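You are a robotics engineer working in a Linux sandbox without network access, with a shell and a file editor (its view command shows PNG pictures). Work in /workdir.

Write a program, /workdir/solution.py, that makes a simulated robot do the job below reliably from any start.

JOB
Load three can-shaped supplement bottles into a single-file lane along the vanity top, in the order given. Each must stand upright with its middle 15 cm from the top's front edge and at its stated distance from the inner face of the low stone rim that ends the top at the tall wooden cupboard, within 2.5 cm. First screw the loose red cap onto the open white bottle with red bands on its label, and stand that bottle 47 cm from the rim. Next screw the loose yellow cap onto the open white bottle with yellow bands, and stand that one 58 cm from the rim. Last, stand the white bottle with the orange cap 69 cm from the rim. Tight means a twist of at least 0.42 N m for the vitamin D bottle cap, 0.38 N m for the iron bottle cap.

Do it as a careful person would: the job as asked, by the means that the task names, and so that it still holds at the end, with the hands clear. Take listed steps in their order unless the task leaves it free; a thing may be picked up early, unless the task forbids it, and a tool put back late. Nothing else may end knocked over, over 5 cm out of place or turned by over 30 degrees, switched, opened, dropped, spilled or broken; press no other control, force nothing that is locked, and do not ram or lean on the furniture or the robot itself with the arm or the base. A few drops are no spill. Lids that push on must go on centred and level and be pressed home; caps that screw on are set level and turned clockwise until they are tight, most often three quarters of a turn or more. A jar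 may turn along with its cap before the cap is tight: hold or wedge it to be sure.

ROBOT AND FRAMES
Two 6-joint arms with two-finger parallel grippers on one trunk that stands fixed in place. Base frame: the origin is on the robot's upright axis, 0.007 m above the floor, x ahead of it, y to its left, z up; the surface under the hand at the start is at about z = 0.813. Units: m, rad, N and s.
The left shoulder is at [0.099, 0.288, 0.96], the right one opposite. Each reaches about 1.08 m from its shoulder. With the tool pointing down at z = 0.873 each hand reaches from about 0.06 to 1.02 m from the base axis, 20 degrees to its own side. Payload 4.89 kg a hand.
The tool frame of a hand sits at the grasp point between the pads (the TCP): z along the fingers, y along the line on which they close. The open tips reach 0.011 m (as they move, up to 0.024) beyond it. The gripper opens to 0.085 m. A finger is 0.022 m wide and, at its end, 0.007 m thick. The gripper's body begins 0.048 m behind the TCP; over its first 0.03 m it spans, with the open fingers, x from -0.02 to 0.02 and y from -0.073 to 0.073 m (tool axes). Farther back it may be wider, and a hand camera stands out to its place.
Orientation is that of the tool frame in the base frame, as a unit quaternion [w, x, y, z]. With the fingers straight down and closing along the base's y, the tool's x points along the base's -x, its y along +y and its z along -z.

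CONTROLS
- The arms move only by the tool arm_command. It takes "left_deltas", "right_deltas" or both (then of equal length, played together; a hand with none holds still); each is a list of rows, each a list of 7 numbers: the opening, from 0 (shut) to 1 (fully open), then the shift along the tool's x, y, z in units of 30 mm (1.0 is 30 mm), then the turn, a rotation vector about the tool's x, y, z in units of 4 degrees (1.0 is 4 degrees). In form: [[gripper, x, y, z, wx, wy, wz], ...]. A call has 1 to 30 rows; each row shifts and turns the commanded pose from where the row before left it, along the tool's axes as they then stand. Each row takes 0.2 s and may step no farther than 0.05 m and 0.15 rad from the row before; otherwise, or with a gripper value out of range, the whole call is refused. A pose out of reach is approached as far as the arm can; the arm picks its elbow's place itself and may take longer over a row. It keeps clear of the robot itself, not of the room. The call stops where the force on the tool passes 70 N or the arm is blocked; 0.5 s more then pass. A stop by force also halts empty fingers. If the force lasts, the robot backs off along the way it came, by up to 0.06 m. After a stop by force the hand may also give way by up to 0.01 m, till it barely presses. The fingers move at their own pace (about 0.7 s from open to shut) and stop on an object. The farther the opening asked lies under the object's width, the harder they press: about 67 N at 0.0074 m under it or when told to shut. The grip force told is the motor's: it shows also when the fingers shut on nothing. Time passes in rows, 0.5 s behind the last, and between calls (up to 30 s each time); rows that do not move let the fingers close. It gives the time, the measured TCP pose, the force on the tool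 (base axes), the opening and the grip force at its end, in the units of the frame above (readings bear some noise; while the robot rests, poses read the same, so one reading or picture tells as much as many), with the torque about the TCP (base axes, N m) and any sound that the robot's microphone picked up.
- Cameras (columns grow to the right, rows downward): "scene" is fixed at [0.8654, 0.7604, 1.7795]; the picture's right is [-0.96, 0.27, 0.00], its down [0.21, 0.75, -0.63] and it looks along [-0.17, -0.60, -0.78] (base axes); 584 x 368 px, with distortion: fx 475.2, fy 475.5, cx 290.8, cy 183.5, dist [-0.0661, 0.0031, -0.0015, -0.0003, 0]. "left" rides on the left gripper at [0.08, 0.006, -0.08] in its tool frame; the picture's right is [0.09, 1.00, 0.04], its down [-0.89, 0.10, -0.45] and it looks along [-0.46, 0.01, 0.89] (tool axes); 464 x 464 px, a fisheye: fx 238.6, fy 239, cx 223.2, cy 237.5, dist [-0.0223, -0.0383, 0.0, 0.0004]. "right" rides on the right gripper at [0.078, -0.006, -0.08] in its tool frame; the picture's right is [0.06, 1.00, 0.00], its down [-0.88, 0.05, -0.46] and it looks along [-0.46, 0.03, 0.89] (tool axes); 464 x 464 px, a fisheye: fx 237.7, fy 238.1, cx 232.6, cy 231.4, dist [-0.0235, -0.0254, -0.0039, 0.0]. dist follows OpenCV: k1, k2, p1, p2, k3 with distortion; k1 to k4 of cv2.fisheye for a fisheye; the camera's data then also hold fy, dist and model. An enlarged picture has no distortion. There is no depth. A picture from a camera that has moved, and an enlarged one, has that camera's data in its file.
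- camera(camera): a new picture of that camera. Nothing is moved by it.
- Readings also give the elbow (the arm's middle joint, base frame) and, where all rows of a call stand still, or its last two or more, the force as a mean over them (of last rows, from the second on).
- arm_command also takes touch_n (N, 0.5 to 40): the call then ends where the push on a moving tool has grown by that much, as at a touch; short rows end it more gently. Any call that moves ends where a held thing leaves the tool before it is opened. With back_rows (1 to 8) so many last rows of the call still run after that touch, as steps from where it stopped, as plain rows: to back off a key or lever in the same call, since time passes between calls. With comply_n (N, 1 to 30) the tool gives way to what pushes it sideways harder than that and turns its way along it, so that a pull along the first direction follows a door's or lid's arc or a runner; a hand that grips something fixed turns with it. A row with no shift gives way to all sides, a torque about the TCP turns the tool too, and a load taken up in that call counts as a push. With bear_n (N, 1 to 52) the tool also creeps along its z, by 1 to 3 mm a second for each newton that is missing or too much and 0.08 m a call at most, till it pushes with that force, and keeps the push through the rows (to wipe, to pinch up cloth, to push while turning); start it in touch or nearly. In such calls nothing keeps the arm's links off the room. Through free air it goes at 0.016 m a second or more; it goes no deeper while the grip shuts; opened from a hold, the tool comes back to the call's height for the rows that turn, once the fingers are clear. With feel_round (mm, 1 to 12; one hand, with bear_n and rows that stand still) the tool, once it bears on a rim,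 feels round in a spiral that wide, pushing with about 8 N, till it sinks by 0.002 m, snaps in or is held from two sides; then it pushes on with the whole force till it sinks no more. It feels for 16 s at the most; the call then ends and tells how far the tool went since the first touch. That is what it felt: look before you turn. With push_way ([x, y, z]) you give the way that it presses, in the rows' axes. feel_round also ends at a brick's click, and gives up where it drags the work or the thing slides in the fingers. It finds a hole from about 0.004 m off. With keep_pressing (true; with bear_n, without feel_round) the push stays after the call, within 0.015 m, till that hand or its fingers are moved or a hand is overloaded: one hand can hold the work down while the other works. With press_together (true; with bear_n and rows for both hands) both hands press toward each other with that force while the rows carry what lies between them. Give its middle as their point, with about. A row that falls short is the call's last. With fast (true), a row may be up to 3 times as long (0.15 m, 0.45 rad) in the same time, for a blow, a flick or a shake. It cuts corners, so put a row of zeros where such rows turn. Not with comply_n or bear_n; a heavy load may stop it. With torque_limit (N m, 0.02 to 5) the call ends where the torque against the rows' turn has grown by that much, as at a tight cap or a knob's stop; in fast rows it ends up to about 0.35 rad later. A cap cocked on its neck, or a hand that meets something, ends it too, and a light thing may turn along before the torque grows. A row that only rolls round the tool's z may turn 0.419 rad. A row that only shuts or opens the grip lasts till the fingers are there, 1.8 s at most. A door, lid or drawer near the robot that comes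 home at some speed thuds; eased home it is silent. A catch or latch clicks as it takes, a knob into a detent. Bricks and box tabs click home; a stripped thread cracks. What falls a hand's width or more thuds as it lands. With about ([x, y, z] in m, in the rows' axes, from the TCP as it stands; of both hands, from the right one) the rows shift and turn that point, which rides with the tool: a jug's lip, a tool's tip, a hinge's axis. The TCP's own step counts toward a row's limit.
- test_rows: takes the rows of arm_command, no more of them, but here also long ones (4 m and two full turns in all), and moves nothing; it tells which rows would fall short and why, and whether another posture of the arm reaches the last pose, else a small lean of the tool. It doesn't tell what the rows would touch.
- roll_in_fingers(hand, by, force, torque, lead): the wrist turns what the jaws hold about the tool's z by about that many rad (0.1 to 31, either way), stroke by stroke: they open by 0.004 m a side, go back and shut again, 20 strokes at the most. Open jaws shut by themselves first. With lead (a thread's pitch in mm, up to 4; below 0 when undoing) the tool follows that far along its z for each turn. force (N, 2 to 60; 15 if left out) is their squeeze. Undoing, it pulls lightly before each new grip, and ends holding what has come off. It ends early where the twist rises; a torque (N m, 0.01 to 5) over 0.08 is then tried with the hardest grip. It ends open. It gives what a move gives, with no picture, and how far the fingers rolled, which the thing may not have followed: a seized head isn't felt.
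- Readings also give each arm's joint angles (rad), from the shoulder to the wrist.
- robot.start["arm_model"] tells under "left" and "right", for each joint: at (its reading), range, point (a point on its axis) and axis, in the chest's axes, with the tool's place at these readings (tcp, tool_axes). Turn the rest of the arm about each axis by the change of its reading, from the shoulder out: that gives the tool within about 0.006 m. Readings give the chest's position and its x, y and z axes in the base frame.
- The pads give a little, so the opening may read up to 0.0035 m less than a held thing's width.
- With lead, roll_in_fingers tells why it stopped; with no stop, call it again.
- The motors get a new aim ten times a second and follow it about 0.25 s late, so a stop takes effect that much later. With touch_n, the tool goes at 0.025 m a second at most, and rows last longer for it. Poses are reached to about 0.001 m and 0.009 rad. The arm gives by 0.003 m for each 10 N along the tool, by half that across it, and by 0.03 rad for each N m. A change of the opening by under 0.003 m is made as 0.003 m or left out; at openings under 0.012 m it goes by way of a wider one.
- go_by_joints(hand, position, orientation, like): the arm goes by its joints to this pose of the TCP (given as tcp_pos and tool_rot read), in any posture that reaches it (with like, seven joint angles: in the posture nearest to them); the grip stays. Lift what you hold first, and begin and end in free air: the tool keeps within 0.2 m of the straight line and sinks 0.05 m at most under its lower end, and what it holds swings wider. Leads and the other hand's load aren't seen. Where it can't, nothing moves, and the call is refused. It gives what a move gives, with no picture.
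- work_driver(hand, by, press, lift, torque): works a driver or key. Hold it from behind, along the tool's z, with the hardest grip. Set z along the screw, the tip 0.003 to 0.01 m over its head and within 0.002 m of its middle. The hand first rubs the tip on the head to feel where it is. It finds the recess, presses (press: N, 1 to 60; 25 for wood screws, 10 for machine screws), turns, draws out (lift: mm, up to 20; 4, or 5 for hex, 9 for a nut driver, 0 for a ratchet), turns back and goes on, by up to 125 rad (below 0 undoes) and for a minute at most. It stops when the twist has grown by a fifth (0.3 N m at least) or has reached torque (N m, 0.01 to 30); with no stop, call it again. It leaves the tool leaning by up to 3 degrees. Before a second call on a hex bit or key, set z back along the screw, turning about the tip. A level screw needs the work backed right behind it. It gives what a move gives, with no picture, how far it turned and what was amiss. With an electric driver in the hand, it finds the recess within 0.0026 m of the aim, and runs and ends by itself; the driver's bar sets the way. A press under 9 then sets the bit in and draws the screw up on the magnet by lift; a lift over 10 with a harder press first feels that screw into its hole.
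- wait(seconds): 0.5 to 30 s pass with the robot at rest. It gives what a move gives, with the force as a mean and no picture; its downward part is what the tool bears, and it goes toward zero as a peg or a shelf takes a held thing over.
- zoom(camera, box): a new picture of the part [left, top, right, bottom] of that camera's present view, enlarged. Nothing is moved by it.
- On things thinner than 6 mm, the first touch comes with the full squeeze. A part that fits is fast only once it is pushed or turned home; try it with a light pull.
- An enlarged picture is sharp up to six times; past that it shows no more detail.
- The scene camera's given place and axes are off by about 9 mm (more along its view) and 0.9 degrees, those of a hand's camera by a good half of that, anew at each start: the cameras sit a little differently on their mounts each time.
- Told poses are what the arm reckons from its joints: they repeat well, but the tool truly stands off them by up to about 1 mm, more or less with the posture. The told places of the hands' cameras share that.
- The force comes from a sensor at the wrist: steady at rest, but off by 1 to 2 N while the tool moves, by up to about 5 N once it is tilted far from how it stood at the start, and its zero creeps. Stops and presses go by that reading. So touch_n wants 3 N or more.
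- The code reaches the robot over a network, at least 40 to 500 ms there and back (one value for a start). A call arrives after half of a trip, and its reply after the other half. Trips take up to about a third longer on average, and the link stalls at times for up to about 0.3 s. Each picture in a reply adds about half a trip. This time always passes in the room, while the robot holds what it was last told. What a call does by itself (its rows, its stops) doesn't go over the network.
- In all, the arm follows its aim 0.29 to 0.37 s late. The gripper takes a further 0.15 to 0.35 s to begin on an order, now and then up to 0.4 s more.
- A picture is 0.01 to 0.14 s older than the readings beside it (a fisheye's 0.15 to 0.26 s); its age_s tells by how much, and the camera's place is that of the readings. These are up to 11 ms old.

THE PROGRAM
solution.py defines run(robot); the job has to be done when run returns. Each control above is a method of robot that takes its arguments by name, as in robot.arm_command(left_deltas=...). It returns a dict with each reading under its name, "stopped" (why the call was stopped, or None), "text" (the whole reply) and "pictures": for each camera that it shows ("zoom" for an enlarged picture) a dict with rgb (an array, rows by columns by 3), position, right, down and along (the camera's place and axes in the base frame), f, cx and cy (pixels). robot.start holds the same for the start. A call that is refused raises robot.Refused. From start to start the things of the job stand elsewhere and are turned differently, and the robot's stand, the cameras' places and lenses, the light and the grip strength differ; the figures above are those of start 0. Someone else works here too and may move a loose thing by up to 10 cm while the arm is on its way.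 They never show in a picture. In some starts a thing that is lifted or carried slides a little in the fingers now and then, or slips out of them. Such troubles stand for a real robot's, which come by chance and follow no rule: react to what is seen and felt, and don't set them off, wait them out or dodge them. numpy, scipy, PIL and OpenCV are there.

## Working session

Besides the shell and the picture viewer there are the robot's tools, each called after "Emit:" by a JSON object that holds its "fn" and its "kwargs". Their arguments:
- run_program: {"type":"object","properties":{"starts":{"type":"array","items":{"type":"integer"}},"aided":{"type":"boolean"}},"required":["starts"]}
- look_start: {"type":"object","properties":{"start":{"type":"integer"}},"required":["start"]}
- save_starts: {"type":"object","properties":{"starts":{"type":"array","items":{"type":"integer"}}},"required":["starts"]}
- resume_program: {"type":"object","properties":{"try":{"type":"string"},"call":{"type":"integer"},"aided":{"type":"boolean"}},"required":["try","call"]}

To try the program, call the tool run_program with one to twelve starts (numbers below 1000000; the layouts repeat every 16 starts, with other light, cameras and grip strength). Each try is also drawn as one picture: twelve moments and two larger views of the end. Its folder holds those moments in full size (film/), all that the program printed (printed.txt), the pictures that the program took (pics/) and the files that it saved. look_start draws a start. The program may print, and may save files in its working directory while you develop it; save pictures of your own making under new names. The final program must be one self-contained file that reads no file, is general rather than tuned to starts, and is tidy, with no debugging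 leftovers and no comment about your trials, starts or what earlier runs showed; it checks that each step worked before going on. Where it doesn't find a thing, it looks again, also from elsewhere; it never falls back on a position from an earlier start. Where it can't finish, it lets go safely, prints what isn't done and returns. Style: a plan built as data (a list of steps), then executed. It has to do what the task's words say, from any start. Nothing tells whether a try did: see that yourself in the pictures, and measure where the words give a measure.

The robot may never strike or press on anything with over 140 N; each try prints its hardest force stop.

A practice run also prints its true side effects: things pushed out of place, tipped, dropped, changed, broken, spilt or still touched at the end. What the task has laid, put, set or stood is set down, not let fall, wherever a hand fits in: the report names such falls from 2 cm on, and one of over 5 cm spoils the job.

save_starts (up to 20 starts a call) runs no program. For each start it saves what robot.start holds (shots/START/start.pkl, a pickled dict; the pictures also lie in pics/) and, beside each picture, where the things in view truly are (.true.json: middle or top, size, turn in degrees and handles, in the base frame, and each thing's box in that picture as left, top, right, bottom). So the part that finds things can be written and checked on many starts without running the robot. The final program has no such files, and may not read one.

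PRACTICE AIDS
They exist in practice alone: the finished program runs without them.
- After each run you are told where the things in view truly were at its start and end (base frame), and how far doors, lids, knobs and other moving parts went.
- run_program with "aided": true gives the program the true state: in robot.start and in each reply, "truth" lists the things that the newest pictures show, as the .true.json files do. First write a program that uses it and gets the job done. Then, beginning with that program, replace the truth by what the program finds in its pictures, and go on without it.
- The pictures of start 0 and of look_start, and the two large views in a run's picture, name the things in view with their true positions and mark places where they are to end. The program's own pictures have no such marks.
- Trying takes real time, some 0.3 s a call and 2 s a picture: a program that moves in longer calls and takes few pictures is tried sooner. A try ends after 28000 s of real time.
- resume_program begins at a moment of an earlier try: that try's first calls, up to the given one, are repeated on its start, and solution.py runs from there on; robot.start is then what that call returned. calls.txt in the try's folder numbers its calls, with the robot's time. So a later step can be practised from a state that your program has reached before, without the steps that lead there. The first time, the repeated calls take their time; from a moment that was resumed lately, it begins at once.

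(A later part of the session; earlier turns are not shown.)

```bash
cd /workdir && cat parts/40_find.py
```

```text
# ---------------------------------------------------------------- finding things

CAP_LEVELS = np.arange(0.009, 0.019, 0.003)
BOTTLE_LEVELS = np.arange(0.066, 0.106, 0.003)
DISC_RADII = np.arange(0.0145, 0.0275, 0.0015)

# Rings on a closed bottle, from the face of its cap over its bands to its bottom: where each
# lies from the middle as a part of the length, its radius, which way it faces along the
# bottle, and how it counts when it is vivid.
RINGS = np.array([[0.51, 0.016, 1, 2], [0.47, 0.022, 0, 1], [0.4, 0.022, 0, 1],
                  [0.3, 0.02, 0, -1], [0.23, 0.024, 0, -1], [0.14, 0.025, 0, 1],
                  [0.07, 0.025, 0, 1], [0.0, 0.025, 0, -1], [-0.15, 0.025, 0, -1],
                  [-0.31, 0.025, 0, -1], [-0.39, 0.025, 0, 1], [-0.46, 0.025, 0, -1],
                  [-0.51, 0.016, -1, -1]])

# Ways in which an outline may change in a fit: x, y, z, radius, skirt and a tilt about x, y, z.
SLIDING = np.eye(8)[:2]
SIZED = np.eye(8)[:4]
SIZED_ON_TOP = SIZED + np.outer([0, 0, 1, 0], np.eye(8)[4])
LOOSE = np.eye(8)[[0, 1, 2, 5, 6]]


@dataclass
class Thing:
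    """One of the job's things, by the circle at its top.

    Its kind is "cap", "upturned" (a cap on its back), "open" or "closed" (standing bottles)
    or "lying" (a closed bottle on its side, with its cap toward azimuth).
    """
    kind: str
    colour: str
    top: np.ndarray
    radius: float
    skirt: float
    azimuth: float = 0.0

    @property
    def is_cap(self):
        return self.kind in ("cap", "upturned")

    @property
    def girth(self):
        """Radius of the widest part."""
        return self.radius + {"open": 0.0075, "closed": 0.0025, "lying": 0.0025}.get(self.kind, 0)

    @property
    def footprint(self):
        """Radius of the ground that it covers."""
        return self.girth * (2 if self.kind == "lying" else 1)


def slopes(view, image, grid, z):
    """An image's slopes along x and y at level z, about 1 at any plain edge, and where it shows."""
    flat, seen = view.flatten(image, grid, z)
    along_x, along_y = cv2.Sobel(flat, -1, 0, 1) / 8, cv2.Sobel(flat, -1, 1, 0) / 8
    weight = seen / np.sqrt(cv2.blur(along_x ** 2 + along_y ** 2, (5, 5)) + 2.0)
    return np.stack([along_x * weight, along_y * weight, seen])


def edge_levels(views, grid, levels, pixels):
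    """For these pixels of each view, the number of the level at which the others show the same."""
    drifts = [np.float32((view.on_level(pixels, view.eye[2] - 1) - view.eye)[..., 1::-1] / grid.cell)
              for view in views]
    best = np.full((len(views),) + pixels.shape[:2], 0.25, np.float32)
    chosen = np.zeros(best.shape, np.uint8)
    fields = np.empty((len(views), 3) + grid.shape, np.float32)
    for number, z in enumerate(levels):
        for view, own in zip(views, fields):
            own[:] = slopes(view, view.soft, grid, z)
        all_x, all_y, count = fields.sum(0)
        others = np.maximum(count - 1, 3)
        for k, (view, (own_x, own_y, _)) in enumerate(zip(views, fields)):
            accord = cv2.blur((own_x * (all_x - own_x) + own_y * (all_y - own_y)) / others, (5, 5))
            below = np.float32((view.eye[:2] - grid.low)[::-1] / grid.cell)
            accord = cv2.remap(accord, below + drifts[k] * np.float32(view.eye[2] - z), None,
                               cv2.INTER_LINEAR)
            chosen[k][accord > best[k]] = number
            np.maximum(best[k], accord, out=best[k])
    return chosen


def relief(views, grid, top):
    """Heights over the top, cell by cell, of the outlines on which several views agree."""
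    levels = top + np.arange(0, 0.17, 0.004)
    pixels = np.stack(np.meshgrid(*[np.arange(0, n, 2) for n in views[0].clear.shape[::-1]]), -1)
    votes = np.zeros(grid.shape + levels.shape, np.uint8)
    for view, number in zip(views, edge_levels(views, grid, levels, pixels)):
        raised = number > 1
        points = view.on_level(pixels[raised], levels[number[raised], None])
        own = np.zeros_like(votes)
        own[grid.index(points) + (number[raised],)] = 1
        votes += ndimage.maximum_filter(own, (2, 2, 2))
    i, j, number = np.nonzero(votes > 2)
    support = votes[i, j, number] - 2.0
    piece = ndimage.label(votes > 2, np.ones((3, 3, 3)))[0][i, j, number]
    support *= np.bincount(piece, support)[piece] >= 130
    heights = np.zeros(grid.shape)
    np.maximum.at(heights, (i, j), (support > 0) * (levels[number] - top))
    groups, _ = ndimage.label(ndimage.binary_dilation(heights, iterations=2))
    return heights * (np.bincount(groups[i, j], support) >= 450)[groups]


def find_discs(views, grid, levels, radii, least):
    """Level circles that are paler outside than in: (score, centre, radius), best first."""
    reach = int(max(radii) / grid.cell) + 3
    offsets = np.mgrid[-reach:reach + 1, -reach:reach + 1].astype(np.float32)
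    distance = np.hypot(*offsets) + 1e-6
    best, where = np.zeros(grid.shape, np.float32), np.zeros(grid.shape + (2,))
    for z in levels:
        all_x, all_y, count = sum(slopes(view, view.pale, grid, z) for view in views)
        count = np.maximum(count, min(len(views), 4))
        for radius in radii:
            ring = np.exp(-(distance - radius / grid.cell) ** 2 / 0.8)
            outward = ring / ring.sum() * offsets / distance
            score = (cv2.filter2D(all_x / count, -1, outward[0])
                     + cv2.filter2D(all_y / count, -1, outward[1]))
            where[score > best] = z, radius
            best = np.maximum(best, score)
    peaks = np.argwhere((best == ndimage.maximum_filter(best, 2 * reach)) & (best > least))
    discs = [(float(best[i, j]), at_height(grid.place([i, j]), where[i, j, 0]), where[i, j, 1])
             for i, j in peaks]
    return sorted(discs, key=lambda disc: -disc[0])


def warmth(tints):
    """How vivid colours between red and yellow are, and their hue from 0 (red) to 1 (yellow)."""
    red, green, blue = np.moveaxis(tints, -1, 0)
    return (red - blue) / np.maximum(red, 0.15), (green - blue) / np.maximum(red - blue, 1e-3)


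def lid_tint(views, centre, radius):
    """The colour inside a disc, from the views with the least glare on it."""
    points = centre + 0.55 * radius * heading(np.linspace(0, 2 * np.pi, 12, endpoint=False))
    samples = [view.tints(points) for view in views]
    tints = sorted((np.median(tint, axis=0) for tint, seen in samples if seen.all()), key=min)
    return np.median(tints[:len(tints) // 2 + 1], axis=0) if tints else np.ones(3)


def wall_tints(views, bottle, heights):
    """Colours of a standing bottle at these heights, from the views that see its side."""
    tints = []
    for view in views:
        toward = view.eye - bottle.top
        if norm(toward[:2]) > 0.35 * toward[2]:
            ring = bottle.girth * heading(bearing(toward) + np.linspace(-0.6, 0.6, 9))
            tint, seen = view.tints(at_height(bottle.top, 0) + ring[:, None] + heights[:, None] * UP)
            tints += list(tint[seen.all(1)])
    return np.median(tints, axis=0) if tints else np.zeros((len(heights), 3))


def outline(view, thing, tilt=np.eye(3)):
    """Points round a thing's top as the view sees it, from its centre, and their outward ways."""
    outward = heading(np.linspace(0, 2 * np.pi, 64, endpoint=False)) @ tilt.T
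    facing = outward @ (view.eye - thing.top) > thing.radius
    return thing.radius * outward - thing.skirt * facing[:, None] * tilt[:, 2], outward


def edge_pixels(view, thing, tilt, reach):
    """The steepest edge near each point of an outline: its pixel, its slope and whether it shows."""
    points, outward = outline(view, thing, tilt)
    step = 0.0002
    offsets = np.arange(-reach - 0.001, reach + 0.0011, step)
    lines = thing.top + points[:, None] + offsets[:, None] * outward[:, None]
    values, seen = view.sample(view.pale, lines)
    rise = ndimage.gaussian_filter1d(values, 1.75, order=1, mode="nearest") / (1000 * step)
    rise *= abs(offsets) < reach + step / 2
    return view.pixels(lines[np.arange(len(lines)), rise.argmax(1)]), rise.max(1), seen.all(1)


def fit_outline(views, thing, free, leeway=0.006):
    """Fit a thing's outline to the views.

    Each row of free is one way in which it may change: a shift, growth of the radius and
    the skirt, and a tilt. Gives the fitted thing, its tilt and the share of its outline
    that lies on a plain edge.
    """
    def changed(amounts):
        change = amounts @ free
        return replace(thing, top=thing.top + change[:3], radius=thing.radius + change[3],
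                       skirt=thing.skirt + change[4]), spin(change[5:])

    def misfit(amounts, edges):
        fitted, tilt = changed(amounts)
        gaps = []
        for view, rays, drops in edges:
            centres = fitted.top - fitted.skirt * drops * tilt[:, 2] - view.eye
            hits = rays * (centres @ tilt[:, 2] / (rays @ tilt[:, 2]))[:, None]
            doubt = 0.0003 + 0.001 * norm(centres, axis=1)
            gaps.append((norm(hits - centres, axis=1) - fitted.radius) / doubt)
        return np.concatenate(gaps + [amounts / np.where(free[:, 5:].any(1), 0.2, 0.007)])

    steps = np.arange(-leeway, leeway + 1e-6, 0.001)
    trials = np.array(list(itertools.product(steps, steps)))
    strength = np.zeros(len(trials))
    for view in views:
        points, outward = outline(view, thing)
        points = thing.top + (trials @ free[:2, :3])[:, None] + points
        outside, seen = view.sample(view.pale, points + 0.0008 * outward)
        inside, _ = view.sample(view.pale, points - 0.0008 * outward)
        strength += (np.tanh((outside - inside) / 20) * seen).sum(1)
    amounts = np.r_[trials[strength.argmax()], np.zeros(len(free) - 2)]
    for reach in (0.004, 0.003, 0.002):
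        fitted, tilt = changed(amounts)
        edges = []
        for view in views:
            pixels, slope, seen = edge_pixels(view, fitted, tilt, reach)
            drops = outline(view, fitted, tilt)[0] @ tilt[:, 2:] < -1e-6
            sharp = seen & (slope > 4)
            edges.append((view, view.rays(pixels[sharp]), drops[sharp]))
        amounts = least_squares(misfit, amounts, args=(edges,), loss="cauchy", x_scale=0.001).x
    fitted, tilt = changed(amounts)
    slope, seen = np.hstack([edge_pixels(view, fitted, tilt, 0.001)[1:] for view in views])
    return fitted, tilt, float((slope > 6) @ seen / max(seen.sum(), 20))


def fit_disc(views, centre, radius, top):
    """The cap or bottle that would have this disc as its top, and the share of its outline that shows."""
    red, _, blue = lid_tint(views, centre, radius)
    if centre[2] - top < 0.03:
        thing, free = Thing("cap", "", centre, radius, centre[2] - top), SIZED_ON_TOP
    elif red - blue > 0.22:
        thing, free = Thing("closed", "", centre, radius, 0.012), SIZED
    else:
        thing, free = Thing("open", "", centre, radius, 0.0), SIZED
    thing, _, share = fit_outline(views, thing, free, 0.002)
    return thing, share


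def colour_of(views, thing, top):
    """A cap's or an open bottle's colour, "warm" being yellow or orange; None if not of the job."""
    lid = lid_tint(views, thing.top, thing.radius)
    vivid, hue = warmth(lid)
    if thing.kind != "open" and (vivid < 0.25 or thing.radius < 0.018):
        return None
    if thing.kind == "cap":
        return "red" if hue < 0.43 else "yellow"
    walls = wall_tints(views, thing, top + (thing.top[2] - top) * np.linspace(0.4, 0.8, 17))
    bands, hues = warmth(walls)
    if walls.min(1).max() < 0.7 or bands.max() < 0.18:
        return None
    if thing.kind == "closed":
        return "red" if hue < 0.35 else "warm"
    if lid[0] > 0.65 or vivid < -0.25:
        return None
    return "red" if hues[bands.argmax()] < 0.45 else "yellow"


def hollowness(views, cap):
    """By how much a cap is darker just inside its rim than on it, as it is on its back."""
    outward = heading(np.linspace(0, 2 * np.pi, 48, endpoint=False))
    rings = cap.top + (cap.radius - np.array([0.0017, 0.0045]))[:, None, None] * outward
    samples = [view.tints(rings) for view in views]
    rim, inside = np.hstack([tints.sum(2)[:, seen.all(0)] for tints, seen in samples])
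    return float(np.median(1 - inside / rim))


def find_lying_bottle(views, places, top, length):
    """The bottle that lies with its middle near one of these places, by its stripes, or None."""
    along, radius, facing, weight = RINGS.T[:, :, None, None]

    def scores(poses):
        ahead, round_it = heading(poses[:, 2, None, None]), np.linspace(-1.4, 1.4, 7)[:, None]
        outward = UP * np.cos(round_it) + np.cross(UP, ahead) * np.sin(round_it)
        points = (poses[:, None, None] * [1, 1, 0] + (top + 0.025) * UP
                  + length * along * ahead + radius * outward)
        normals = np.where(facing, facing * ahead, outward)
        total, count = 0, 0
        for view in views:
            tints, seen = view.tints(points)
            seen &= np.sum((view.eye - points) * normals, -1) > 0.05
            total, count = total + tints * seen[..., None], count + seen
        # White plastic is a little cooler than the stone.
        vivid = abs(warmth(total / np.maximum(count, 1)[..., None])[0] + 0.1)
        rings = (vivid * (count > 0)).sum(2) / np.maximum((count > 0).sum(2), 4)
        return rings @ weight.ravel() / weight.clip(0).sum()

    def best_of(poses):
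        parts = np.array_split(poses, len(poses) // 500 + 1)
        return poses[np.concatenate([scores(part) for part in parts]).argmax()]

    if not len(places):
        return None
    pose = best_of(np.array([[x, y, rad(turn)] for x, y in places for turn in range(0, 360, 20)]))
    for step in ([0.003, 0.003, 0.08], [0.001, 0.001, 0.025]):
        pose = best_of(pose + step * np.array(list(itertools.product(range(-4, 5), repeat=3))))
    if scores(pose[None])[0] < 0.34:
        return None
    return Thing("lying", "any", at_height(pose, top + 0.05), 0.0225, 0.012, pose[2])


def find_things(views, grid, top):
    """The caps and bottles on the top, the plainest first."""
    things = []
    for levels in (BOTTLE_LEVELS, CAP_LEVELS):
        for score, centre, radius in find_discs(views, grid, top + levels, DISC_RADII, 0.62):
            if any(apart(centre, other.top) < 0.035 for other in things):
                continue
            thing, share = fit_disc(views, centre, radius, top)
            thing.colour = colour_of(views, thing, top)
            if thing.colour and score + share > 1.42:
                upturned = thing.kind == "cap" and hollowness(views, thing) > 0.11
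                things.append(replace(thing, kind="upturned") if upturned else thing)
    return things


def find_front_edge(views, grid, top):
    """A point of the top's front edge and the level way inward from it."""
    all_x, _, count = sum(slopes(view, view.soft, grid, top) for view in views)
    flats = (view.flatten(view.rgb[..., 1] / view.stone[1], grid, top) for view in views)
    bright = sum(flat * seen for flat, seen in flats) / np.maximum(count, 1)
    rise = ndimage.gaussian_filter1d(bright, 4, axis=0, order=1)
    edge = np.maximum(all_x, 0) / np.maximum(count, 1) * rise * ndimage.minimum_filter(count > 0, 25)
    across, middles = grid.xy[0, ::4, 1], np.arange(grid.low[0], 0.75, 0.001)
    best = (0.0, None, None)
    for slant in np.arange(-0.35, 0.35, 0.002):
        lines = np.stack(np.broadcast_arrays(middles[:, None] + slant * across, across), -1)
        scores = edge[grid.index(lines)].mean(0)
        best = max(best, (scores.max(), middles[scores.argmax()], slant), key=lambda line: line[0])
    if best[0] < 0.01:
        raise Setback("the top's front edge was not seen")
    return np.array([best[1], 0.0, top]), heading(-np.arctan(best[2]))


def find_rim(views, edge, inward):
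    """Where the front edge meets the rim's inner face, by the dark line at the rim's foot."""
    along, offsets = np.cross(UP, inward), np.arange(-1.05, -0.35, 0.001)
    points = edge + np.arange(0.12, 0.56, 0.005)[:, None, None] * inward + offsets[:, None] * along
    lines, stone = [], []
    for view in views:
        values, seen = view.sample(view.soft, points)
        dark = ndimage.gaussian_filter1d(np.log(values + 10), 4, order=2) * 1000
        lines.append(np.median(dark * seen, axis=0))
        stone.append(np.median(warmth(view.tints(points + 0.03 * UP)[0])[0], axis=0))
    score = np.median(lines, axis=0) * (np.median(stone, axis=0) < 0.3)
    if score.max() < 0.5:
        raise Setback("the rim at the cupboard was not seen")
    return edge + offsets[score.argmax()] * along
```

```bash
cd /workdir && cat parts/60_room.py; cat dev/faults.py; cat /tmp/f.py
```

```text
# ---------------------------------------------------------------- planning

TOP_GRID = Grid((0.38, -0.55), (1.2, 0.75), 0.0025)
SAFE_HEIGHT = 0.21
ROOMY = 0.025
HALF_STROKE = rad(48)
HOLD_LEAN = rad(77)
YAWS = rad(np.arange(-180, 180, 15))
LEANS = rad([0, 20, 32, 44])
LIFTS = (0.015, 0.03, 0.045, 0.07, 0.1, 0.14)


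@dataclass
class Grasp:
    """A hand's pose at a thing, and the way back from it to where the hand stops to look."""
    arm: Arm
    place: np.ndarray
    offset: np.ndarray
    axes: np.ndarray
    width: float
    back: np.ndarray
    flipped: bool = False

    @property
    def position(self):
        return self.place + self.offset

    @property
    def pose(self):
        return self.position, self.axes

    @cached_property
    def strain(self):
        """How near the pose comes to the joints' limits or a locked wrist; 0 is at ease."""
        joints = self.arm.chain.solve(*self.pose, self.flipped)
        spare = np.r_[joints - JOINT_LOW, JOINT_HIGH - joints, abs(joints[4]) - 0.3]
        return float(np.exp(-spare / 0.35).sum())

    def way_in(self, top):
        near = self.position + self.back
        return [(at_height(near, top + SAFE_HEIGHT), self.axes), (near, self.axes), self.pose]

    def moved(self, place):
        return replace(self, place=at_height(place, self.place[2]))

    def turned(self, angle):
        return replace(self, axes=spin(angle * UP) @ self.axes)

    def sweep(self, poses):
        """The arm's balls along a way, or None where the arm cannot follow it."""
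        postures = []
        for start, end in zip(poses[:1] + poses, poses):
            for pose in between(start, end, 0.02, 0.2):
                joints = self.arm.chain.solve(*pose, self.flipped)
                if joints is None or postures and abs(joints - postures[-1]).max() > 0.6:
                    return None
                postures.append(joints)
        return np.array([self.arm.chain.balls(joints, self.width) for joints in postures])


def lowest(balls):
    return float((balls[..., 2] - balls[..., 3]).min())


def gap_between_arms(moving, still):
    """The room between two arms' balls; the hands, whose shape is known best, may come nearer."""
    gaps = norm(moving[:, :, None, :3] - still[0, :, :3], axis=3) - moving[..., 3:] - still[0, :, 3]
    gaps[:, :HAND_BALLS, :HAND_BALLS] += 0.018
    return float(gaps.min()) - 0.012


@dataclass
class Room:
    """What a survey found: the top's corner at the rim, the job's things and the other things."""
    corner: np.ndarray
    inward: np.ndarray
    things: dict
    clutter: np.ndarray
    attempt: int = 0

    def __post_init__(self):
        self.top = self.corner[2]
        self.clutter[(TOP_GRID.xy - self.corner[:2]) @ self.inward[:2] < 0] = 0
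        beside = np.ones(TOP_GRID.shape)
        for thing in self.things.values():
            beside = np.minimum(beside, norm(TOP_GRID.xy - thing.top[:2], axis=2) - thing.footprint)
        self.clutter[beside < 0.014] = 0
        # Shadows and reflections leave low, thin fringes round the job's things.
        solid = ndimage.binary_opening(ndimage.binary_closing(self.clutter, iterations=2), iterations=5)
        solid = ndimage.binary_dilation(solid, iterations=2)
        self.clutter[(beside < np.where(self.clutter < 0.04, 0.075, 0.022)) & ~solid] = 0
        cells, heights = TOP_GRID.xy[self.clutter > 0], self.clutter[self.clutter > 0]
        self.tree = cKDTree(np.vstack([np.column_stack([cells, self.top + heights - drop])[heights > drop]
                                       for drop in np.arange(0.004, 0.17, 0.012)]))

    def thing(self, name):
        if name not in self.things:
            raise Setback(f"the {name} was not found")
        return self.things[name]

    def ranked(self, ways):
        """Ways, each led by its worth, best first; later attempts vary among the good ones."""
        chance = np.random.default_rng(self.attempt)
        return sorted(ways, key=lambda way: -way[0] - 0.002 * self.attempt * chance.random())

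    def new_places(self, earlier):
        """Places at which something low has turned up since an earlier survey."""
        new = (self.clutter > 0.03) & (ndimage.maximum_filter(earlier.clutter, 9) < 0.03)
        return TOP_GRID.xy[::3, ::3][ndimage.uniform_filter(1.0 * new, 17)[::3, ::3] > 0.2]

    def lane_place(self, from_rim, from_edge):
        return self.corner + from_rim * np.cross(UP, self.inward) + from_edge * self.inward

    def gap(self, balls, but=()):
        """The room between balls and all that stands on the top but the things named."""
        if balls is None:
            return -1.0
        balls = balls.reshape(-1, 4)
        gaps = self.tree.query(balls[:, :3], distance_upper_bound=0.15)[0]
        for name, thing in self.things.items():
            if name not in but:
                beside = np.maximum(norm(balls[:, :2] - thing.top[:2], axis=1) - thing.footprint, 0)
                gaps = np.minimum(gaps, np.hypot(beside, np.maximum(balls[:, 2] - thing.top[2], 0)))
        return float((gaps - balls[:, 3]).min())

    def open_ground(self, height, but):
        """For each cell, how far it is to anything taller than this or to the front edge."""
        taken = self.clutter > height
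        taken |= (TOP_GRID.xy - self.corner[:2]) @ self.inward[:2] < 0
        for name, thing in self.things.items():
            if name not in but and thing.top[2] - self.top + 0.008 > height:
                taken |= norm(TOP_GRID.xy - thing.top[:2], axis=2) < thing.footprint
        return ndimage.distance_transform_edt(~taken) * TOP_GRID.cell

    def least_shift(self, names, suits):
        """One of the things named and a free place near it such that the room then suits, or None."""
        near = (abs(TOP_GRID.xy - [0.6, 0.15]) < [0.2, 0.4]).all(2)
        shifts, trial = [], copy.copy(self)
        for name in names:
            thing = self.things[name]
            free = near & (self.open_ground(0, [name]) > thing.footprint + 0.03)
            shifts += [(apart(spot, thing.top) + 0.1 * (thing.kind == "open"), name, tuple(spot))
                       for spot in TOP_GRID.xy[::16, ::16][free[::16, ::16]]]
        for _, name, spot in sorted(shifts):
            thing = self.things[name]
            trial.things = {**self.things, name: replace(thing, top=at_height(spot, thing.top[2]))}
            if suits(trial):
                return name, at_height(spot, self.top)
        return None

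    def route(self, name, goal, lift):
        """Places on the top by which a thing, lifted so high, gets to a goal, or None."""
        thing, ground = self.things[name], self.open_ground(lift - 0.002, [name])
        ends, bends = np.array([thing.top[:2], goal[:2]]), TOP_GRID.xy[::6, ::6].reshape(-1, 1, 2)
        parts = np.linspace(0, 1, 40)[:, None]
        points = np.hstack([end + parts * (bends - end) for end in ends])
        needed = thing.footprint + 0.025
        for end in ends:
            leaving = ground[TOP_GRID.index(end)] - 0.004 + 0.25 * norm(points - end, axis=2)
            needed = np.minimum(needed, leaving)
        free = (ground[TOP_GRID.index(points)].T >= needed).all(1)
        lengths = np.where(free, norm(bends - ends, axis=2).sum(1), np.inf)
        if lengths.min() > 1.5 * apart(*ends) + 0.1:
            return None
        return [at_height(place, self.top) for place in (ends[0], bends[lengths.argmin(), 0], ends[1])]

    def cap_grasp(self, arm, cap, yaw):
        """From above, with the closed tips just short of the cap's foot."""
        height = tip_reach(2 * cap.radius) + 0.002 - cap.skirt
        return Grasp(arm, cap.top, height * UP, downward(yaw), 2 * cap.radius + 0.018, 0.1 * UP)

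    def side_grasp(self, arm, bottle, azimuth, flipped):
        """Round a bottle's body from the side, leaving its neck free."""
        offset = (self.top + 0.04 - bottle.top[2]) * UP - 0.004 * heading(azimuth)
        return Grasp(arm, bottle.top, offset, pointing(azimuth, HOLD_LEAN), 2 * bottle.girth + 0.026,
                     0.1 * UP - 0.065 * heading(azimuth), flipped)

    def carrying_grasp(self, arm, thing, yaw, lean):
        """On a cap, across a lying bottle, or over the top of a standing one deep onto its body."""
        if thing.is_cap:
            return self.cap_grasp(arm, thing, yaw)
        axes = downward(yaw, -lean)
        depth = 0.014 if thing.kind == "lying" else 0.031 - 0.006 * np.sin(lean)
        return Grasp(arm, thing.top, -depth * UP, axes, 2 * thing.girth + 0.022,
                     0.03 * UP - 0.055 * axes[:, 2])

    def sight_gap(self, grasp, name):
        """The room round the camera's lines of sight to a thing on the hand's way in."""
        eyes = grasp.position + grasp.axes @ grasp.arm.lens_place + np.outer([0, 0.5, 1], grasp.back)
        return self.gap(np.linspace(np.c_[eyes, np.zeros(3)], np.r_[grasp.place, 0.01], 12), [name])

    def entry_gap(self, grasp, name):
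        balls = grasp.sweep(grasp.way_in(self.top))
        return min(self.gap(balls, [name]), self.sight_gap(grasp, name), ROOMY)

    def plan_carry(self, arms, name, goal):
        """The lowest roomy way to carry a thing: grasps at both ends and the poses between."""
        thing, pairs = self.things[name], []
        leans = LEANS if thing.kind in ("open", "closed") else [0.0]
        yaws = thing.azimuth + rad([0, 180]) if thing.kind == "lying" else YAWS
        for arm, lean in itertools.product(arms, leans):
            grasps = [self.carrying_grasp(arm, thing, yaw, lean) for yaw in yaws]
            ends = [[(self.entry_gap(grasp.moved(place), name), yaw, grasp.moved(place))
                     for yaw, grasp in zip(yaws, grasps)] for place in (thing.top, goal)]
            for (gap_a, yaw_a, take), (gap_b, yaw_b, leave) in itertools.product(*ends):
                turn = wrap(yaw_b - yaw_a)
                if min(gap_a, gap_b) > 0.002 and abs(turn) < 2.2:
                    worth = gap_a + gap_b + min(gap_a, gap_b) - 0.015 * lean - 0.003 * abs(turn)
                    pairs.append((worth - 0.004 * (take.strain + leave.strain), take, leave, turn))
        pairs = self.ranked(pairs)
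        for lift in LIFTS:
            route = self.route(name, goal, lift)
            if route is None:
                continue
            marks = np.cumsum([0] + [apart(a, b) + 1e-6 for a, b in zip(route, route[1:])])
            parts = np.union1d(np.linspace(0, 1, 7), marks / marks[-1])
            places = np.column_stack([np.interp(parts * marks[-1], marks, own) for own in zip(*route)])
            for _, take, leave, turn in pairs[:60]:
                way = [(take.position + place - route[0] + lift * UP, take.turned(part * turn).axes)
                       for part, place in zip(parts, places)]
                closed = replace(take, width=2 * thing.girth)
                if self.gap(closed.sweep(way), [name]) > 0.008:
                    return take, way, leave
        return None

    def quarter_turns(self, arm, thing, azimuth, axes):
        """Grasps before and after each quarter turn that rolls a fallen thing upright."""
        ahead, ground = heading(azimuth), at_height(thing.top, self.top)
        quarter = spin(np.cross(ahead, UP) * np.pi / 2)
        if thing.kind == "lying":
            turns = [(thing.girth, 1.7 * thing.girth, 0.01 * ahead - 0.004 * axes[:, 2])]
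        else:
            # A corner of each finger tip takes the cap, so that the tips clear the top.
            short = tip_reach(2 * thing.girth) * axes[:, 2]
            turns = [(thing.skirt / 2, thing.girth, 0.0035 * UP - 0.007 * ahead - short),
                     (thing.girth, thing.skirt / 2, 0.0035 * ahead - 0.007 * UP - short)]
        width = min(2 * thing.girth + 0.03, WIDE_OPEN)
        return [[Grasp(arm, ground + height * UP, turn @ offset, turn @ axes, width, 0.16 * UP)
                 for height, turn in ((before, np.eye(3)), (after, quarter))]
                for before, after, offset in turns]

    def rightings(self, arms, name):
        """Ways to right a fallen thing where it lies: their worth and their quarter turns."""
        thing = self.things[name]
        azimuths, leans = ([thing.azimuth], (15, 30, 45, 60)) if thing.kind == "lying" else (YAWS, [45])
        for arm, azimuth, lean, roll in itertools.product(arms, azimuths, rad(leans), (0, np.pi)):
            axes = pointing(azimuth + np.pi, lean) @ spin([0, 0, roll])
            turns = self.quarter_turns(arm, thing, azimuth, axes)
            take, leave = turns[0][0], turns[-1][1]
            balls = take.sweep(take.way_in(self.top) + leave.way_in(self.top)[::-1])
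            if balls is not None and lowest(balls[:, FINGER_BALLS:]) > self.top + 0.008:
                gap = min(self.gap(balls, [name]), self.sight_gap(take, name), ROOMY)
                if gap > 0.002:
                    yield gap - 0.004 * (take.strain + leave.strain), *turns

    def cappings(self, arms, name, cap_name=None, least=0.004):
        """Ways to cap a bottle: their worth and the grasps to hold it, turn the cap and take that."""
        bottle = self.things[name]
        cap = self.thing(cap_name) if cap_name else replace(bottle, radius=bottle.girth - 0.0025, skirt=0.012)
        for (holder, turner), azimuth, flipped in itertools.product(
                itertools.permutations(arms), YAWS, (True, False)):
            hold = self.side_grasp(holder, bottle, azimuth, flipped)
            turn = self.cap_grasp(turner, replace(cap, top=bottle.top), azimuth + np.pi + HALF_STROKE)
            stroke_end, holding = turn.turned(-2 * HALF_STROKE), hold.sweep([hold.pose])
            if holding is None or lowest(holding[:, HAND_BALLS:]) < self.top + 0.02:
                continue
            turning = turn.sweep(turn.way_in(self.top) + [stroke_end.pose])
            if turning is None:
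                continue
            gaps = [self.gap(hold.sweep(hold.way_in(self.top)), [name]),
                    self.gap(turning, [name]), gap_between_arms(turning, holding),
                    0.03 - 0.015 * max(hold.strain, turn.strain, stroke_end.strain)]
            if min(gaps) < least:
                continue
            if not cap_name:
                yield roominess(gaps), hold, turn, None
                continue
            for swing in rad([0, -30, 30, -60, 60, -90, 90]):
                take = self.cap_grasp(turner, cap, azimuth + np.pi + swing)
                fetching = take.sweep([take.pose])
                if fetching is None or min(gap_between_arms(fetching, holding),
                                           self.sight_gap(take, cap_name)) < least:
                    continue
                fetching = take.sweep(take.way_in(self.top) + cap_way(hold, turn, take))
                if fetching is not None:
                    more = [self.gap(fetching, [cap_name]) + 0.003, gap_between_arms(fetching, holding)]
                    if min(more) > least:
                        yield roominess(gaps + more) - 0.001 * abs(swing), hold, turn, take


def roominess(gaps):
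    """The worth of a plan with these gaps; the first is the holding arm's, which lies lowest."""
    capped = np.minimum(gaps, ROOMY)
    return capped.min() + capped.sum() / 2 + 0.1 * min(gaps[0], 0.06)


def cap_way(hold, turn, take):
    """From a loose cap up and across to above its bottle, round the camera of the holding hand."""
    above = turn.position + 0.035 * UP
    start, ahead = at_height(take.position, above[2]), heading(bearing(hold.axes[:, 2]))
    aside, square = np.cross(UP, ahead), turn.turned(-HALF_STROKE).axes
    way = [(start, take.axes)]
    if (start - above) @ ahead < 0:
        way.append((above + 0.02 * ahead + np.copysign(0.1, (start - above) @ aside) * aside, square))
    return way + [(above + 0.02 * ahead, square), (above, turn.axes)]

_S=int(os.getcwd().split('start')[-1]) if 'start' in os.getcwd() else -1
F=set(FAULTS.get(_S,'').split())
def once(k):
    if k in F: F.remove(k); log('FAULT',k); print('fault',k); return True
_bear=Worker.bear
def bear(self,arm,name,way):
    for part in(3,5,8):
        if len(way)>2 and once('drop%d_'%part+name.replace(' ','_')):
            p=arm.play
            def play(rows,**o):
                del arm.play; k=max(2,(len(rows)-5)*part//10); w=arm.width
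                rows=rows[:k]+[[min(1,r[0]+.2)]+r[1:] for r in rows[k:k+4]]; p(rows); arm.jaws(w); return 'left the tool'
            arm.play=play
    return _bear(self,arm,name,way)
Worker.bear=bear
_take=Worker.take
def take(self,grasp,name):
    if once('moved_'+name.replace(' ','_')):
        self.room.things[name].top=self.room.things[name].top+[0,.025,0]; grasp=grasp.moved(self.room.things[name].top)
    return _take(self,grasp,name)
Worker.take=take
_cih=Worker.rise_in_fingers
def cih(self,arm,name,offset):
    for k,(dx,dz) in enumerate(((0,0),(.004,.002),(.001,.015))):
        if arm.load and once('neck%d_'%k+name.replace(' ','_')):
            p,w=arm.position,arm.width; arm.ease(p+dx*arm.axes[:,0]+dz*UP,arm.axes); arm.jaws(w+.016); arm.ease(p+.016*UP,arm.axes); arm.jaws(w)
    r=_cih(self,arm,name,offset)
    if arm.load:
        if once('slide'): raise Setback('slide')
    return r
Worker.rise_in_fingers=cih
_sco=Worker.set_cap_on
def sco(self,hold,turn,take,name):
    for a in(8,15):
        if once('tilt%d'%a):
            turn=replace(turn,axes=turn.axes@spin([0,rad(a),0])); c=self.rise_in_fingers; self.rise_in_fingers=lambda arm,n,o:0; arm=turn.arm
            try: return _sco(self,hold,turn,take,name)
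            except Setback: arm.grasp,arm.load=turn,None; return self.room.things.pop(name)
            finally: del self.rise_in_fingers
    return _sco(self,hold,turn,take,name)
Worker.set_cap_on=sco
def lay(w,name):
    b=w.room.things[name]; best=[]
    for az in YAWS[::2]:
        w.room.things[name]=Thing('lying',b.colour,at_height(b.top,w.room.top+.05),b.radius,b.skirt,az)
        best+=[(x[0]+.004*np.random.rand(),x[1],w.room.things[name]) for x in w.room.rightings(w.arms,name)]
    _,turn,t=max(best,key=lambda x:x[0]); w.room.things[name]=t; print('laid',t.top,np.degrees(t.azimuth))
    w.choose=lambda *a:[turn[::-1]]; w.sight=lambda *a:t; w.set_upright(name); del w.choose,w.sight
_sv=Worker.survey
def sv(self,n):
    _sv(self,n)
    if once('flip'):
        self.room.things['red cap'].kind='upturned'
Worker.survey=sv
_carry=Worker.carry
def carry(self,name,goal):
    _carry(self,name,goal)
    if self.room.things[name].kind=='closed' and once('lay_'+name.replace(' ','_')): lay(self,name); raise Setback('laid')
Worker.carry=carry
FAULTS={19:'drop3_red_cap neck0_yellow_cap',34:'neck1_red_cap neck2_yellow_cap',21:'neck2_red_cap neck1_yellow_cap lay_orange_bottle',23:'lay_yellow_bottle',38:'flip',47:''}
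```

```bash
cd /workdir && cat > solution.py <<'EOF'
import numpy as np
from scipy.spatial.transform import Rotation
def yaw(q):
    m=Rotation.from_quat(np.roll(q,-1)).as_matrix(); return np.degrees(np.arctan2(m[1,0],m[0,0]))
def run(robot):
    r=robot.wait(seconds=0.5)
    H,O=('right','left') if r['right_tcp_pos'][2]>r['left_tcp_pos'][2] else ('left','right')
    def step(d):
        r=robot.arm_command(**{H+'_deltas':[[0,0,0,0,0,0,d/4]]+[[0]*7]*3})
        return r[H+'_torque'][2],yaw(r[H+'_tool_rot'])
    for goal in (0.5,0.7,0.95,1.3):
        o=[]
        for i in range(45):
            t,y=step(1.0); o.append(t)
            if t>goal: break
        print('up',o,'yaw %.1f'%y); o=[]
        for i in range(11):
            t,y=step(-1.0); o.append(t)
        print('   back',o,'yaw %.1f'%y)
EOF
```

```text
(no output)
```

Emit:
{"fn": "resume_program", "kwargs": {"try": "018_start404", "call": 150}}

```text
start 404: the program ran to its end; ended at 472 s after 105 calls; force stops 0; side effects: iron is still touched; iron/cap is still touched; picture: runs/021_start404/film.png
truly, at the start (base frame, m): 
truly, at the end (base frame, m): 
up [0.24, 0.27, 0.29, 0.32, 0.35, 0.34, 0.37, 0.38, 0.4, 0.42, 0.45, 0.46, 0.5, 0.5, 0.53] yaw -26.1
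   back [0.31, 0.0, -0.24, -0.46, -0.45, -0.41, -0.42, -0.38, -0.34, -0.34, -0.3] yaw -16.6
up [-0.11, 0.14, 0.34, 0.38, 0.41, 0.4, 0.44, 0.46, 0.48, 0.52, 0.54, 0.55, 0.55, 0.55, 0.55, 0.55, 0.55, 0.56, 0.67, 0.86] yaw -34.6
   back [0.62, 0.38, 0.09, -0.11, -0.34, -0.47, -0.48, -0.5, -0.51, -0.49, -0.51] yaw -25.7
up [-0.23, -0.02, 0.22, 0.5, 0.54, 0.54, 0.54, 0.54, 0.55, 0.58, 0.77, 0.97] yaw -35.2
   back [0.75, 0.49, 0.29, 0.04, -0.21, -0.46, -0.49, -0.47, -0.47, -0.47, -0.47] yaw -26.6
up [-0.22, 0.0, 0.22, 0.52, 0.54, 0.55, 0.55, 0.54, 0.55, 0.67, 0.87, 1.12, 1.37] yaw -36.6
   back [1.14, 0.9, 0.64, 0.4, 0.1, -0.05, -0.33, -0.52, -0.52, -0.5, -0.51] yaw -29.0
```

Emit:
{"fn": "resume_program", "kwargs": {"try": "012_start6", "call": 147}}

```text
start 6: the program ran to its end; ended at 510 s after 95 calls; force stops 0; side effects: iron is still touched; iron/cap is still touched; picture: runs/022_start6/film.png
truly, at the start (base frame, m): 
truly, at the end (base frame, m): 
truly, parts that move: antacid flip lid turns from 0 (shut) to 165 (open) degrees: -0 at the start, -0 to -0 on the way, -0 at the end; printer power key slides from 0 (shut) to 2 (open) mm: -0 at the start, -0 to -0 on the way, -0 at the end; next name key slides from 0 (shut) to 2 (open) mm: -0 at the start, -0 to -0 on the way, -0 at the end; print key slides from 0 (shut) to 2 (open) mm: -0 at the start, -0 to -0 on the way, -0 at the end; tape cover turns from 0 (shut) to 115 (open) degrees: -0 at the start, -0 to -0 on the way, -0 at the end; Monday lid turns from 0 (shut) to 125 (open) degrees: -0 at the start, -0 to -0 on the way, -0 at the end; Tuesday lid turns from 0 (shut) to 125 (open) degrees: -0 at the start, -0 to -0 on the way, -0 at the end
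up [0.05, 0.03, 0.05, 0.05, 0.05, 0.05, 0.05, 0.05, 0.09, 0.36, 0.51] yaw 98.1
   back [0.29, 0.06, -0.04, -0.04, -0.04, -0.04, -0.05, -0.05, -0.02, -0.03, -0.02] yaw 107.8
up [0.05, 0.06, 0.04, 0.04, 0.05, 0.06, 0.04, 0.05, 0.06, 0.27, 0.51, 0.7, 0.83] yaw 96.5
   back [0.62, 0.37, 0.09, -0.03, -0.04, -0.03, -0.04, -0.05, -0.03, -0.04, -0.03] yaw 105.8
up [0.06, 0.06, 0.06, 0.06, 0.06, 0.05, 0.06, 0.09, 0.3, 0.53, 0.8, 1.02] yaw 95.6
   back [0.71, 0.53, 0.32, 0.06, -0.05, -0.04, -0.03, -0.05, -0.05, -0.04, -0.04] yaw 104.8
up [0.05, 0.04, 0.06, 0.04, 0.06, 0.05, 0.06, 0.27, 0.52, 0.74, 0.95, 1.11, 1.28, 1.45] yaw 93.6
   back [1.21, 1.0, 0.83, 0.54, 0.32, 0.05, -0.07, -0.05, -0.05, -0.05, -0.04] yaw 101.8
```

```bash
cd /workdir && cat > solution.py <<'EOF'
import numpy as np
from scipy.spatial.transform import Rotation
def yaw(q):
    m=Rotation.from_quat(np.roll(q,-1)).as_matrix(); return np.degrees(np.arctan2(m[1,0],m[0,0]))
def run(robot):
    r=robot.wait(seconds=0.5)
    H,O=('right','left') if r['right_tcp_pos'][2]>r['left_tcp_pos'][2] else ('left','right')
    y0=yaw(r[H+'_tool_rot'])
    robot.arm_command(**{H+'_deltas':[[0]*7]*3,O+'_deltas':[[0]*7]*3})
    def step(d):
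        r=robot.arm_command(**{H+'_deltas':[[0,0,0,0,0,0,d/4]]+[[0]*7]*3,O+'_deltas':[[0]*7]*4})
        print('%.0f:%.2f/z%.1f/F%.0f/o%.1f'%((y0-yaw(r[H+'_tool_rot'])+180)%360-180,r[H+'_torque'][2],r[H+'_tcp_pos'][2]*1000%100,r[H+'_ft_force'][2],r[O+'_opening']*1000),end=' ')
        return r[H+'_torque'][2]
    for i in range(45):
        if step(2.5)>0.8: break
    print()
    for i in range(12): step(-2.5)
EOF
for r in 012_start6 018_start403 018_start404 018_start400; do echo $r; grep -B1 "run_down [lr].*STOP" runs/$r/log.txt | cut -c1-150; done
```

```text
012_start6
 322.9 #138 wind_back/grip/jaws l [0.6713 0.1323 0.9152] o 0.0435 g 37.8 F [0.1, -0.5, -0.1] Tz 0.0  
 326.9 #139 screw_on/run_down l [0.6712 0.1323 0.9144] o 0.0435 g 38.1 F [-0.1, -0.1, 0.2] Tz -0.04 {'bear_n': 6, 'torque_limit': 0.2} STOP the torque
--
 632.2 #273 wind_back/grip/jaws l [0.6597 0.2896 0.923 ] o 0.0476 g 39.5 F [-0.2, -1.3, 0.3] Tz -0.01  
 636.2 #274 screw_on/run_down l [0.6597 0.2897 0.9222] o 0.0476 g 39.7 F [0.2, -0.6, 0.2] Tz -0.08 {'bear_n': 6, 'torque_limit': 0.2} STOP the torque 
018_start403
 302.0 #140 wind_back/grip/jaws l [0.5872 0.2178 0.9051] o 0.0435 g 22.5 F [0.0, -0.1, -0.6] Tz -0.01  
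 305.7 #141 work_through/screw_on/run_down l [0.5872 0.2186 0.9042] o 0.0435 g 22.3 F [0.9, 0.9, -0.3] Tz -0.04 {'bear_n': 6, 'torque_limit': 0.2} STO
--
 549.5 #254 wind_back/grip/jaws l [0.5629 0.3521 0.9161] o 0.0476 g 22.4 F [1.8, 0.4, 0.7] Tz -0.04  
 553.2 #255 work_through/screw_on/run_down l [0.5635 0.3522 0.9153] o 0.0476 g 23.2 F [0.1, 0.7, 0.6] Tz -0.05 {'bear_n': 6, 'torque_limit': 0.2} STOP
018_start404
 291.5 #141 wind_back/grip/jaws r [0.5904 0.0099 0.925 ] o 0.0433 g 51.3 F [0.5, -0.5, -0.5] Tz 0.01  
 294.6 #142 work_through/screw_on/run_down r [0.5901 0.0096 0.9243] o 0.0433 g 51.9 F [0.4, 0.6, -0.5] Tz -0.22 {'bear_n': 6, 'torque_limit': 0.2} STO
--
 605.6 #299 wind_back/grip/jaws l [0.5937 0.3217 0.9309] o 0.0477 g 52.7 F [-0.2, -0.2, 0.2] Tz 0.03  
 608.5 #300 work_through/screw_on/run_down l [0.5937 0.3214 0.9304] o 0.0477 g 52.6 F [-0.3, -0.4, 0.5] Tz -0.28 {'bear_n': 6, 'torque_limit': 0.2} ST
018_start400
 385.1 #163 wind_back/grip/jaws l [0.6204 0.2895 0.9079] o 0.0437 g 20.9 F [-1.0, 1.0, 0.3] Tz -0.02  
 389.4 #164 work_through/screw_on/run_down l [0.6202 0.2895 0.9074] o 0.0437 g 21.4 F [-1.2, 1.8, 0.7] Tz 0.11 {'bear_n': 6, 'torque_limit': 0.2} STOP
--
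 647.0 #272 wind_back/grip/jaws l [0.5324 0.3653 0.9156] o 0.0481 g 20.7 F [-2.0, 1.1, 0.5] Tz -0.01  
 650.4 #273 work_through/screw_on/run_down l [0.5324 0.3653 0.9148] o 0.0481 g 21.1 F [-1.5, 1.2, 1.1] Tz -0.25 {'bear_n': 6, 'torque_limit': 0.2} STO
```

Emit:
{"fn": "resume_program", "kwargs": {"try": "012_start6", "call": 138}}

```text
start 6: the program ran to its end; ended at 409 s after 49 calls; force stops 0; side effects: iron is still touched; iron/cap is still touched; picture: runs/023_start6/film.png
truly, at the start (base frame, m): 
truly, at the end (base frame, m): 
truly, parts that move: antacid flip lid turns from 0 (shut) to 165 (open) degrees: -0 at the start, -0 to -0 on the way, -0 at the end; printer power key slides from 0 (shut) to 2 (open) mm: -0 at the start, -0 to -0 on the way, -0 at the end; next name key slides from 0 (shut) to 2 (open) mm: -0 at the start, -0 to -0 on the way, -0 at the end; print key slides from 0 (shut) to 2 (open) mm: -0 at the start, -0 to -0 on the way, -0 at the end; tape cover turns from 0 (shut) to 115 (open) degrees: -0 at the start, -0 to -0 on the way, -0 at the end; Monday lid turns from 0 (shut) to 125 (open) degrees: -0 at the start, -0 to -0 on the way, -0 at the end; Tuesday lid turns from 0 (shut) to 125 (open) degrees: -0 at the start, -0 to -0 on the way, -0 at the end
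3:0.01/z15.1/F0/o47.3 5:0.02/z15.1/F-0/o47.3 8:0.01/z15.0/F-0/o47.3 10:0.00/z15.0/F0/o47.3 13:0.01/z15.0/F-0/o47.3 15:0.02/z15.0/F-0/o47.3 18:0.02/z14.9/F-0/o47.3 20:0.01/z14.9/F-0/o47.3 23:0.03/z14.9/F-0/o47.3 25:0.03/z14.8/F-0/o47.3 28:0.02/z14.8/F-0/o47.3 30:-0.01/z14.8/F-0/o47.3 33:0.02/z14.8/F-0/o47.3 35:0.00/z14.7/F-0/o47.3 38:0.01/z14.7/F0/o47.3 40:0.02/z14.7/F0/o47.3 43:0.00/z14.6/F0/o47.3 45:0.00/z14.6/F-0/o47.3 48:0.00/z14.6/F-0/o47.3 50:0.00/z14.6/F-0/o47.3 53:0.03/z14.6/F0/o47.3 55:0.05/z14.6/F-1/o47.3 58:0.04/z14.6/F-1/o47.3 60:0.05/z14.5/F0/o47.3 62:0.05/z14.5/F0/o47.3 65:0.05/z14.5/F-0/o47.3 68:0.05/z14.5/F-0/o47.3 70:0.07/z14.5/F0/o47.3 73:0.07/z14.4/F0/o47.3 74:0.45/z14.6/F0/o47.3 77:0.26/z14.5/F-0/o46.7 80:-0.04/z14.5/F-0/o46.1 83:0.03/z14.5/F-0/o45.5 84:0.52/z14.5/F0/o45.5 86:0.85/z14.6/F0/o45.5 
85:0.23/z14.5/F-0/o45.5 83:-0.03/z14.5/F-0/o45.5 80:-0.03/z14.8/F0/o45.5 78:-0.05/z14.6/F-0/o45.5 75:-0.03/z14.6/F-0/o45.5 73:0.02/z14.6/F-0/o45.5 70:-0.03/z14.7/F-0/o45.5 68:0.00/z14.6/F-0/o45.5 65:-0.01/z14.7/F-0/o45.5 63:-0.02/z14.7/F-0/o45.5 60:0.02/z14.7/F-1/o45.5 58:0.00/z14.8/F-1/o45.5
```

Emit:
{"fn": "resume_program", "kwargs": {"try": "018_start404", "call": 141}}

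```text
start 404: the program ran to its end; ended at 364 s after 47 calls; force stops 0; side effects: iron is still touched; iron/cap is still touched; picture: runs/024_start404/film.png
truly, at the start (base frame, m): 
truly, at the end (base frame, m): 
truly, parts that move: antacid flip lid turns from 0 (shut) to 165 (open) degrees: -0 at the start, -0 to -0 on the way, -0 at the end; print key slides from 0 (shut) to 2 (open) mm: -0 at the start, -0 to -0 on the way, -0 at the end; next name key slides from 0 (shut) to 2 (open) mm: -0 at the start, -0 to -0 on the way, -0 at the end; tape cover turns from 0 (shut) to 115 (open) degrees: -0 at the start, -0 to -0 on the way, -0 at the end; printer power key slides from 0 (shut) to 2 (open) mm: -0 at the start, -0 to -0 on the way, -0 at the end
2:0.08/z25.1/F-1/o46.0 5:0.07/z25.0/F-1/o46.0 7:0.06/z25.0/F-0/o46.0 10:0.07/z25.0/F-1/o46.0 13:0.06/z25.0/F-1/o46.0 15:0.06/z24.9/F-1/o46.0 18:0.06/z24.9/F-2/o46.0 20:0.06/z24.9/F-1/o46.0 23:0.06/z24.8/F-0/o46.0 25:0.02/z24.8/F-1/o46.0 28:0.06/z24.8/F-1/o46.0 30:0.05/z24.8/F-0/o46.0 33:0.07/z24.7/F-0/o46.0 35:0.05/z24.7/F-0/o46.0 38:0.05/z24.7/F-0/o46.0 40:0.01/z24.7/F-0/o46.0 43:0.06/z24.6/F-0/o46.0 45:0.05/z24.6/F-0/o46.0 48:0.08/z24.6/F-1/o46.0 50:0.10/z24.5/F-1/o46.0 52:0.16/z24.5/F-1/o46.0 55:0.18/z24.5/F-1/o46.0 57:0.25/z24.5/F-1/o46.0 60:0.30/z24.4/F-2/o46.0 62:0.35/z24.4/F-2/o46.0 65:0.38/z24.4/F-1/o46.0 67:0.43/z24.4/F-0/o46.0 69:0.47/z24.4/F-0/o46.0 72:0.50/z24.3/F-0/o46.0 74:0.54/z24.3/F-1/o46.0 77:0.54/z24.3/F-1/o46.0 79:0.69/z24.2/F-1/o46.0 80:1.19/z24.4/F-0/o45.6 
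79:0.63/z24.3/F-1/o45.6 78:-0.01/z24.4/F-1/o45.6 76:-0.49/z24.3/F-0/o45.6 73:-0.47/z24.3/F-0/o45.6 71:-0.49/z24.3/F-0/o45.6 68:-0.44/z24.3/F-1/o45.6 66:-0.39/z24.4/F-2/o45.6 63:-0.33/z24.4/F-1/o45.6 61:-0.28/z24.4/F-1/o45.6 58:-0.21/z24.5/F-1/o45.6 55:-0.13/z24.5/F-1/o45.6 53:-0.11/z24.5/F-1/o45.6
```

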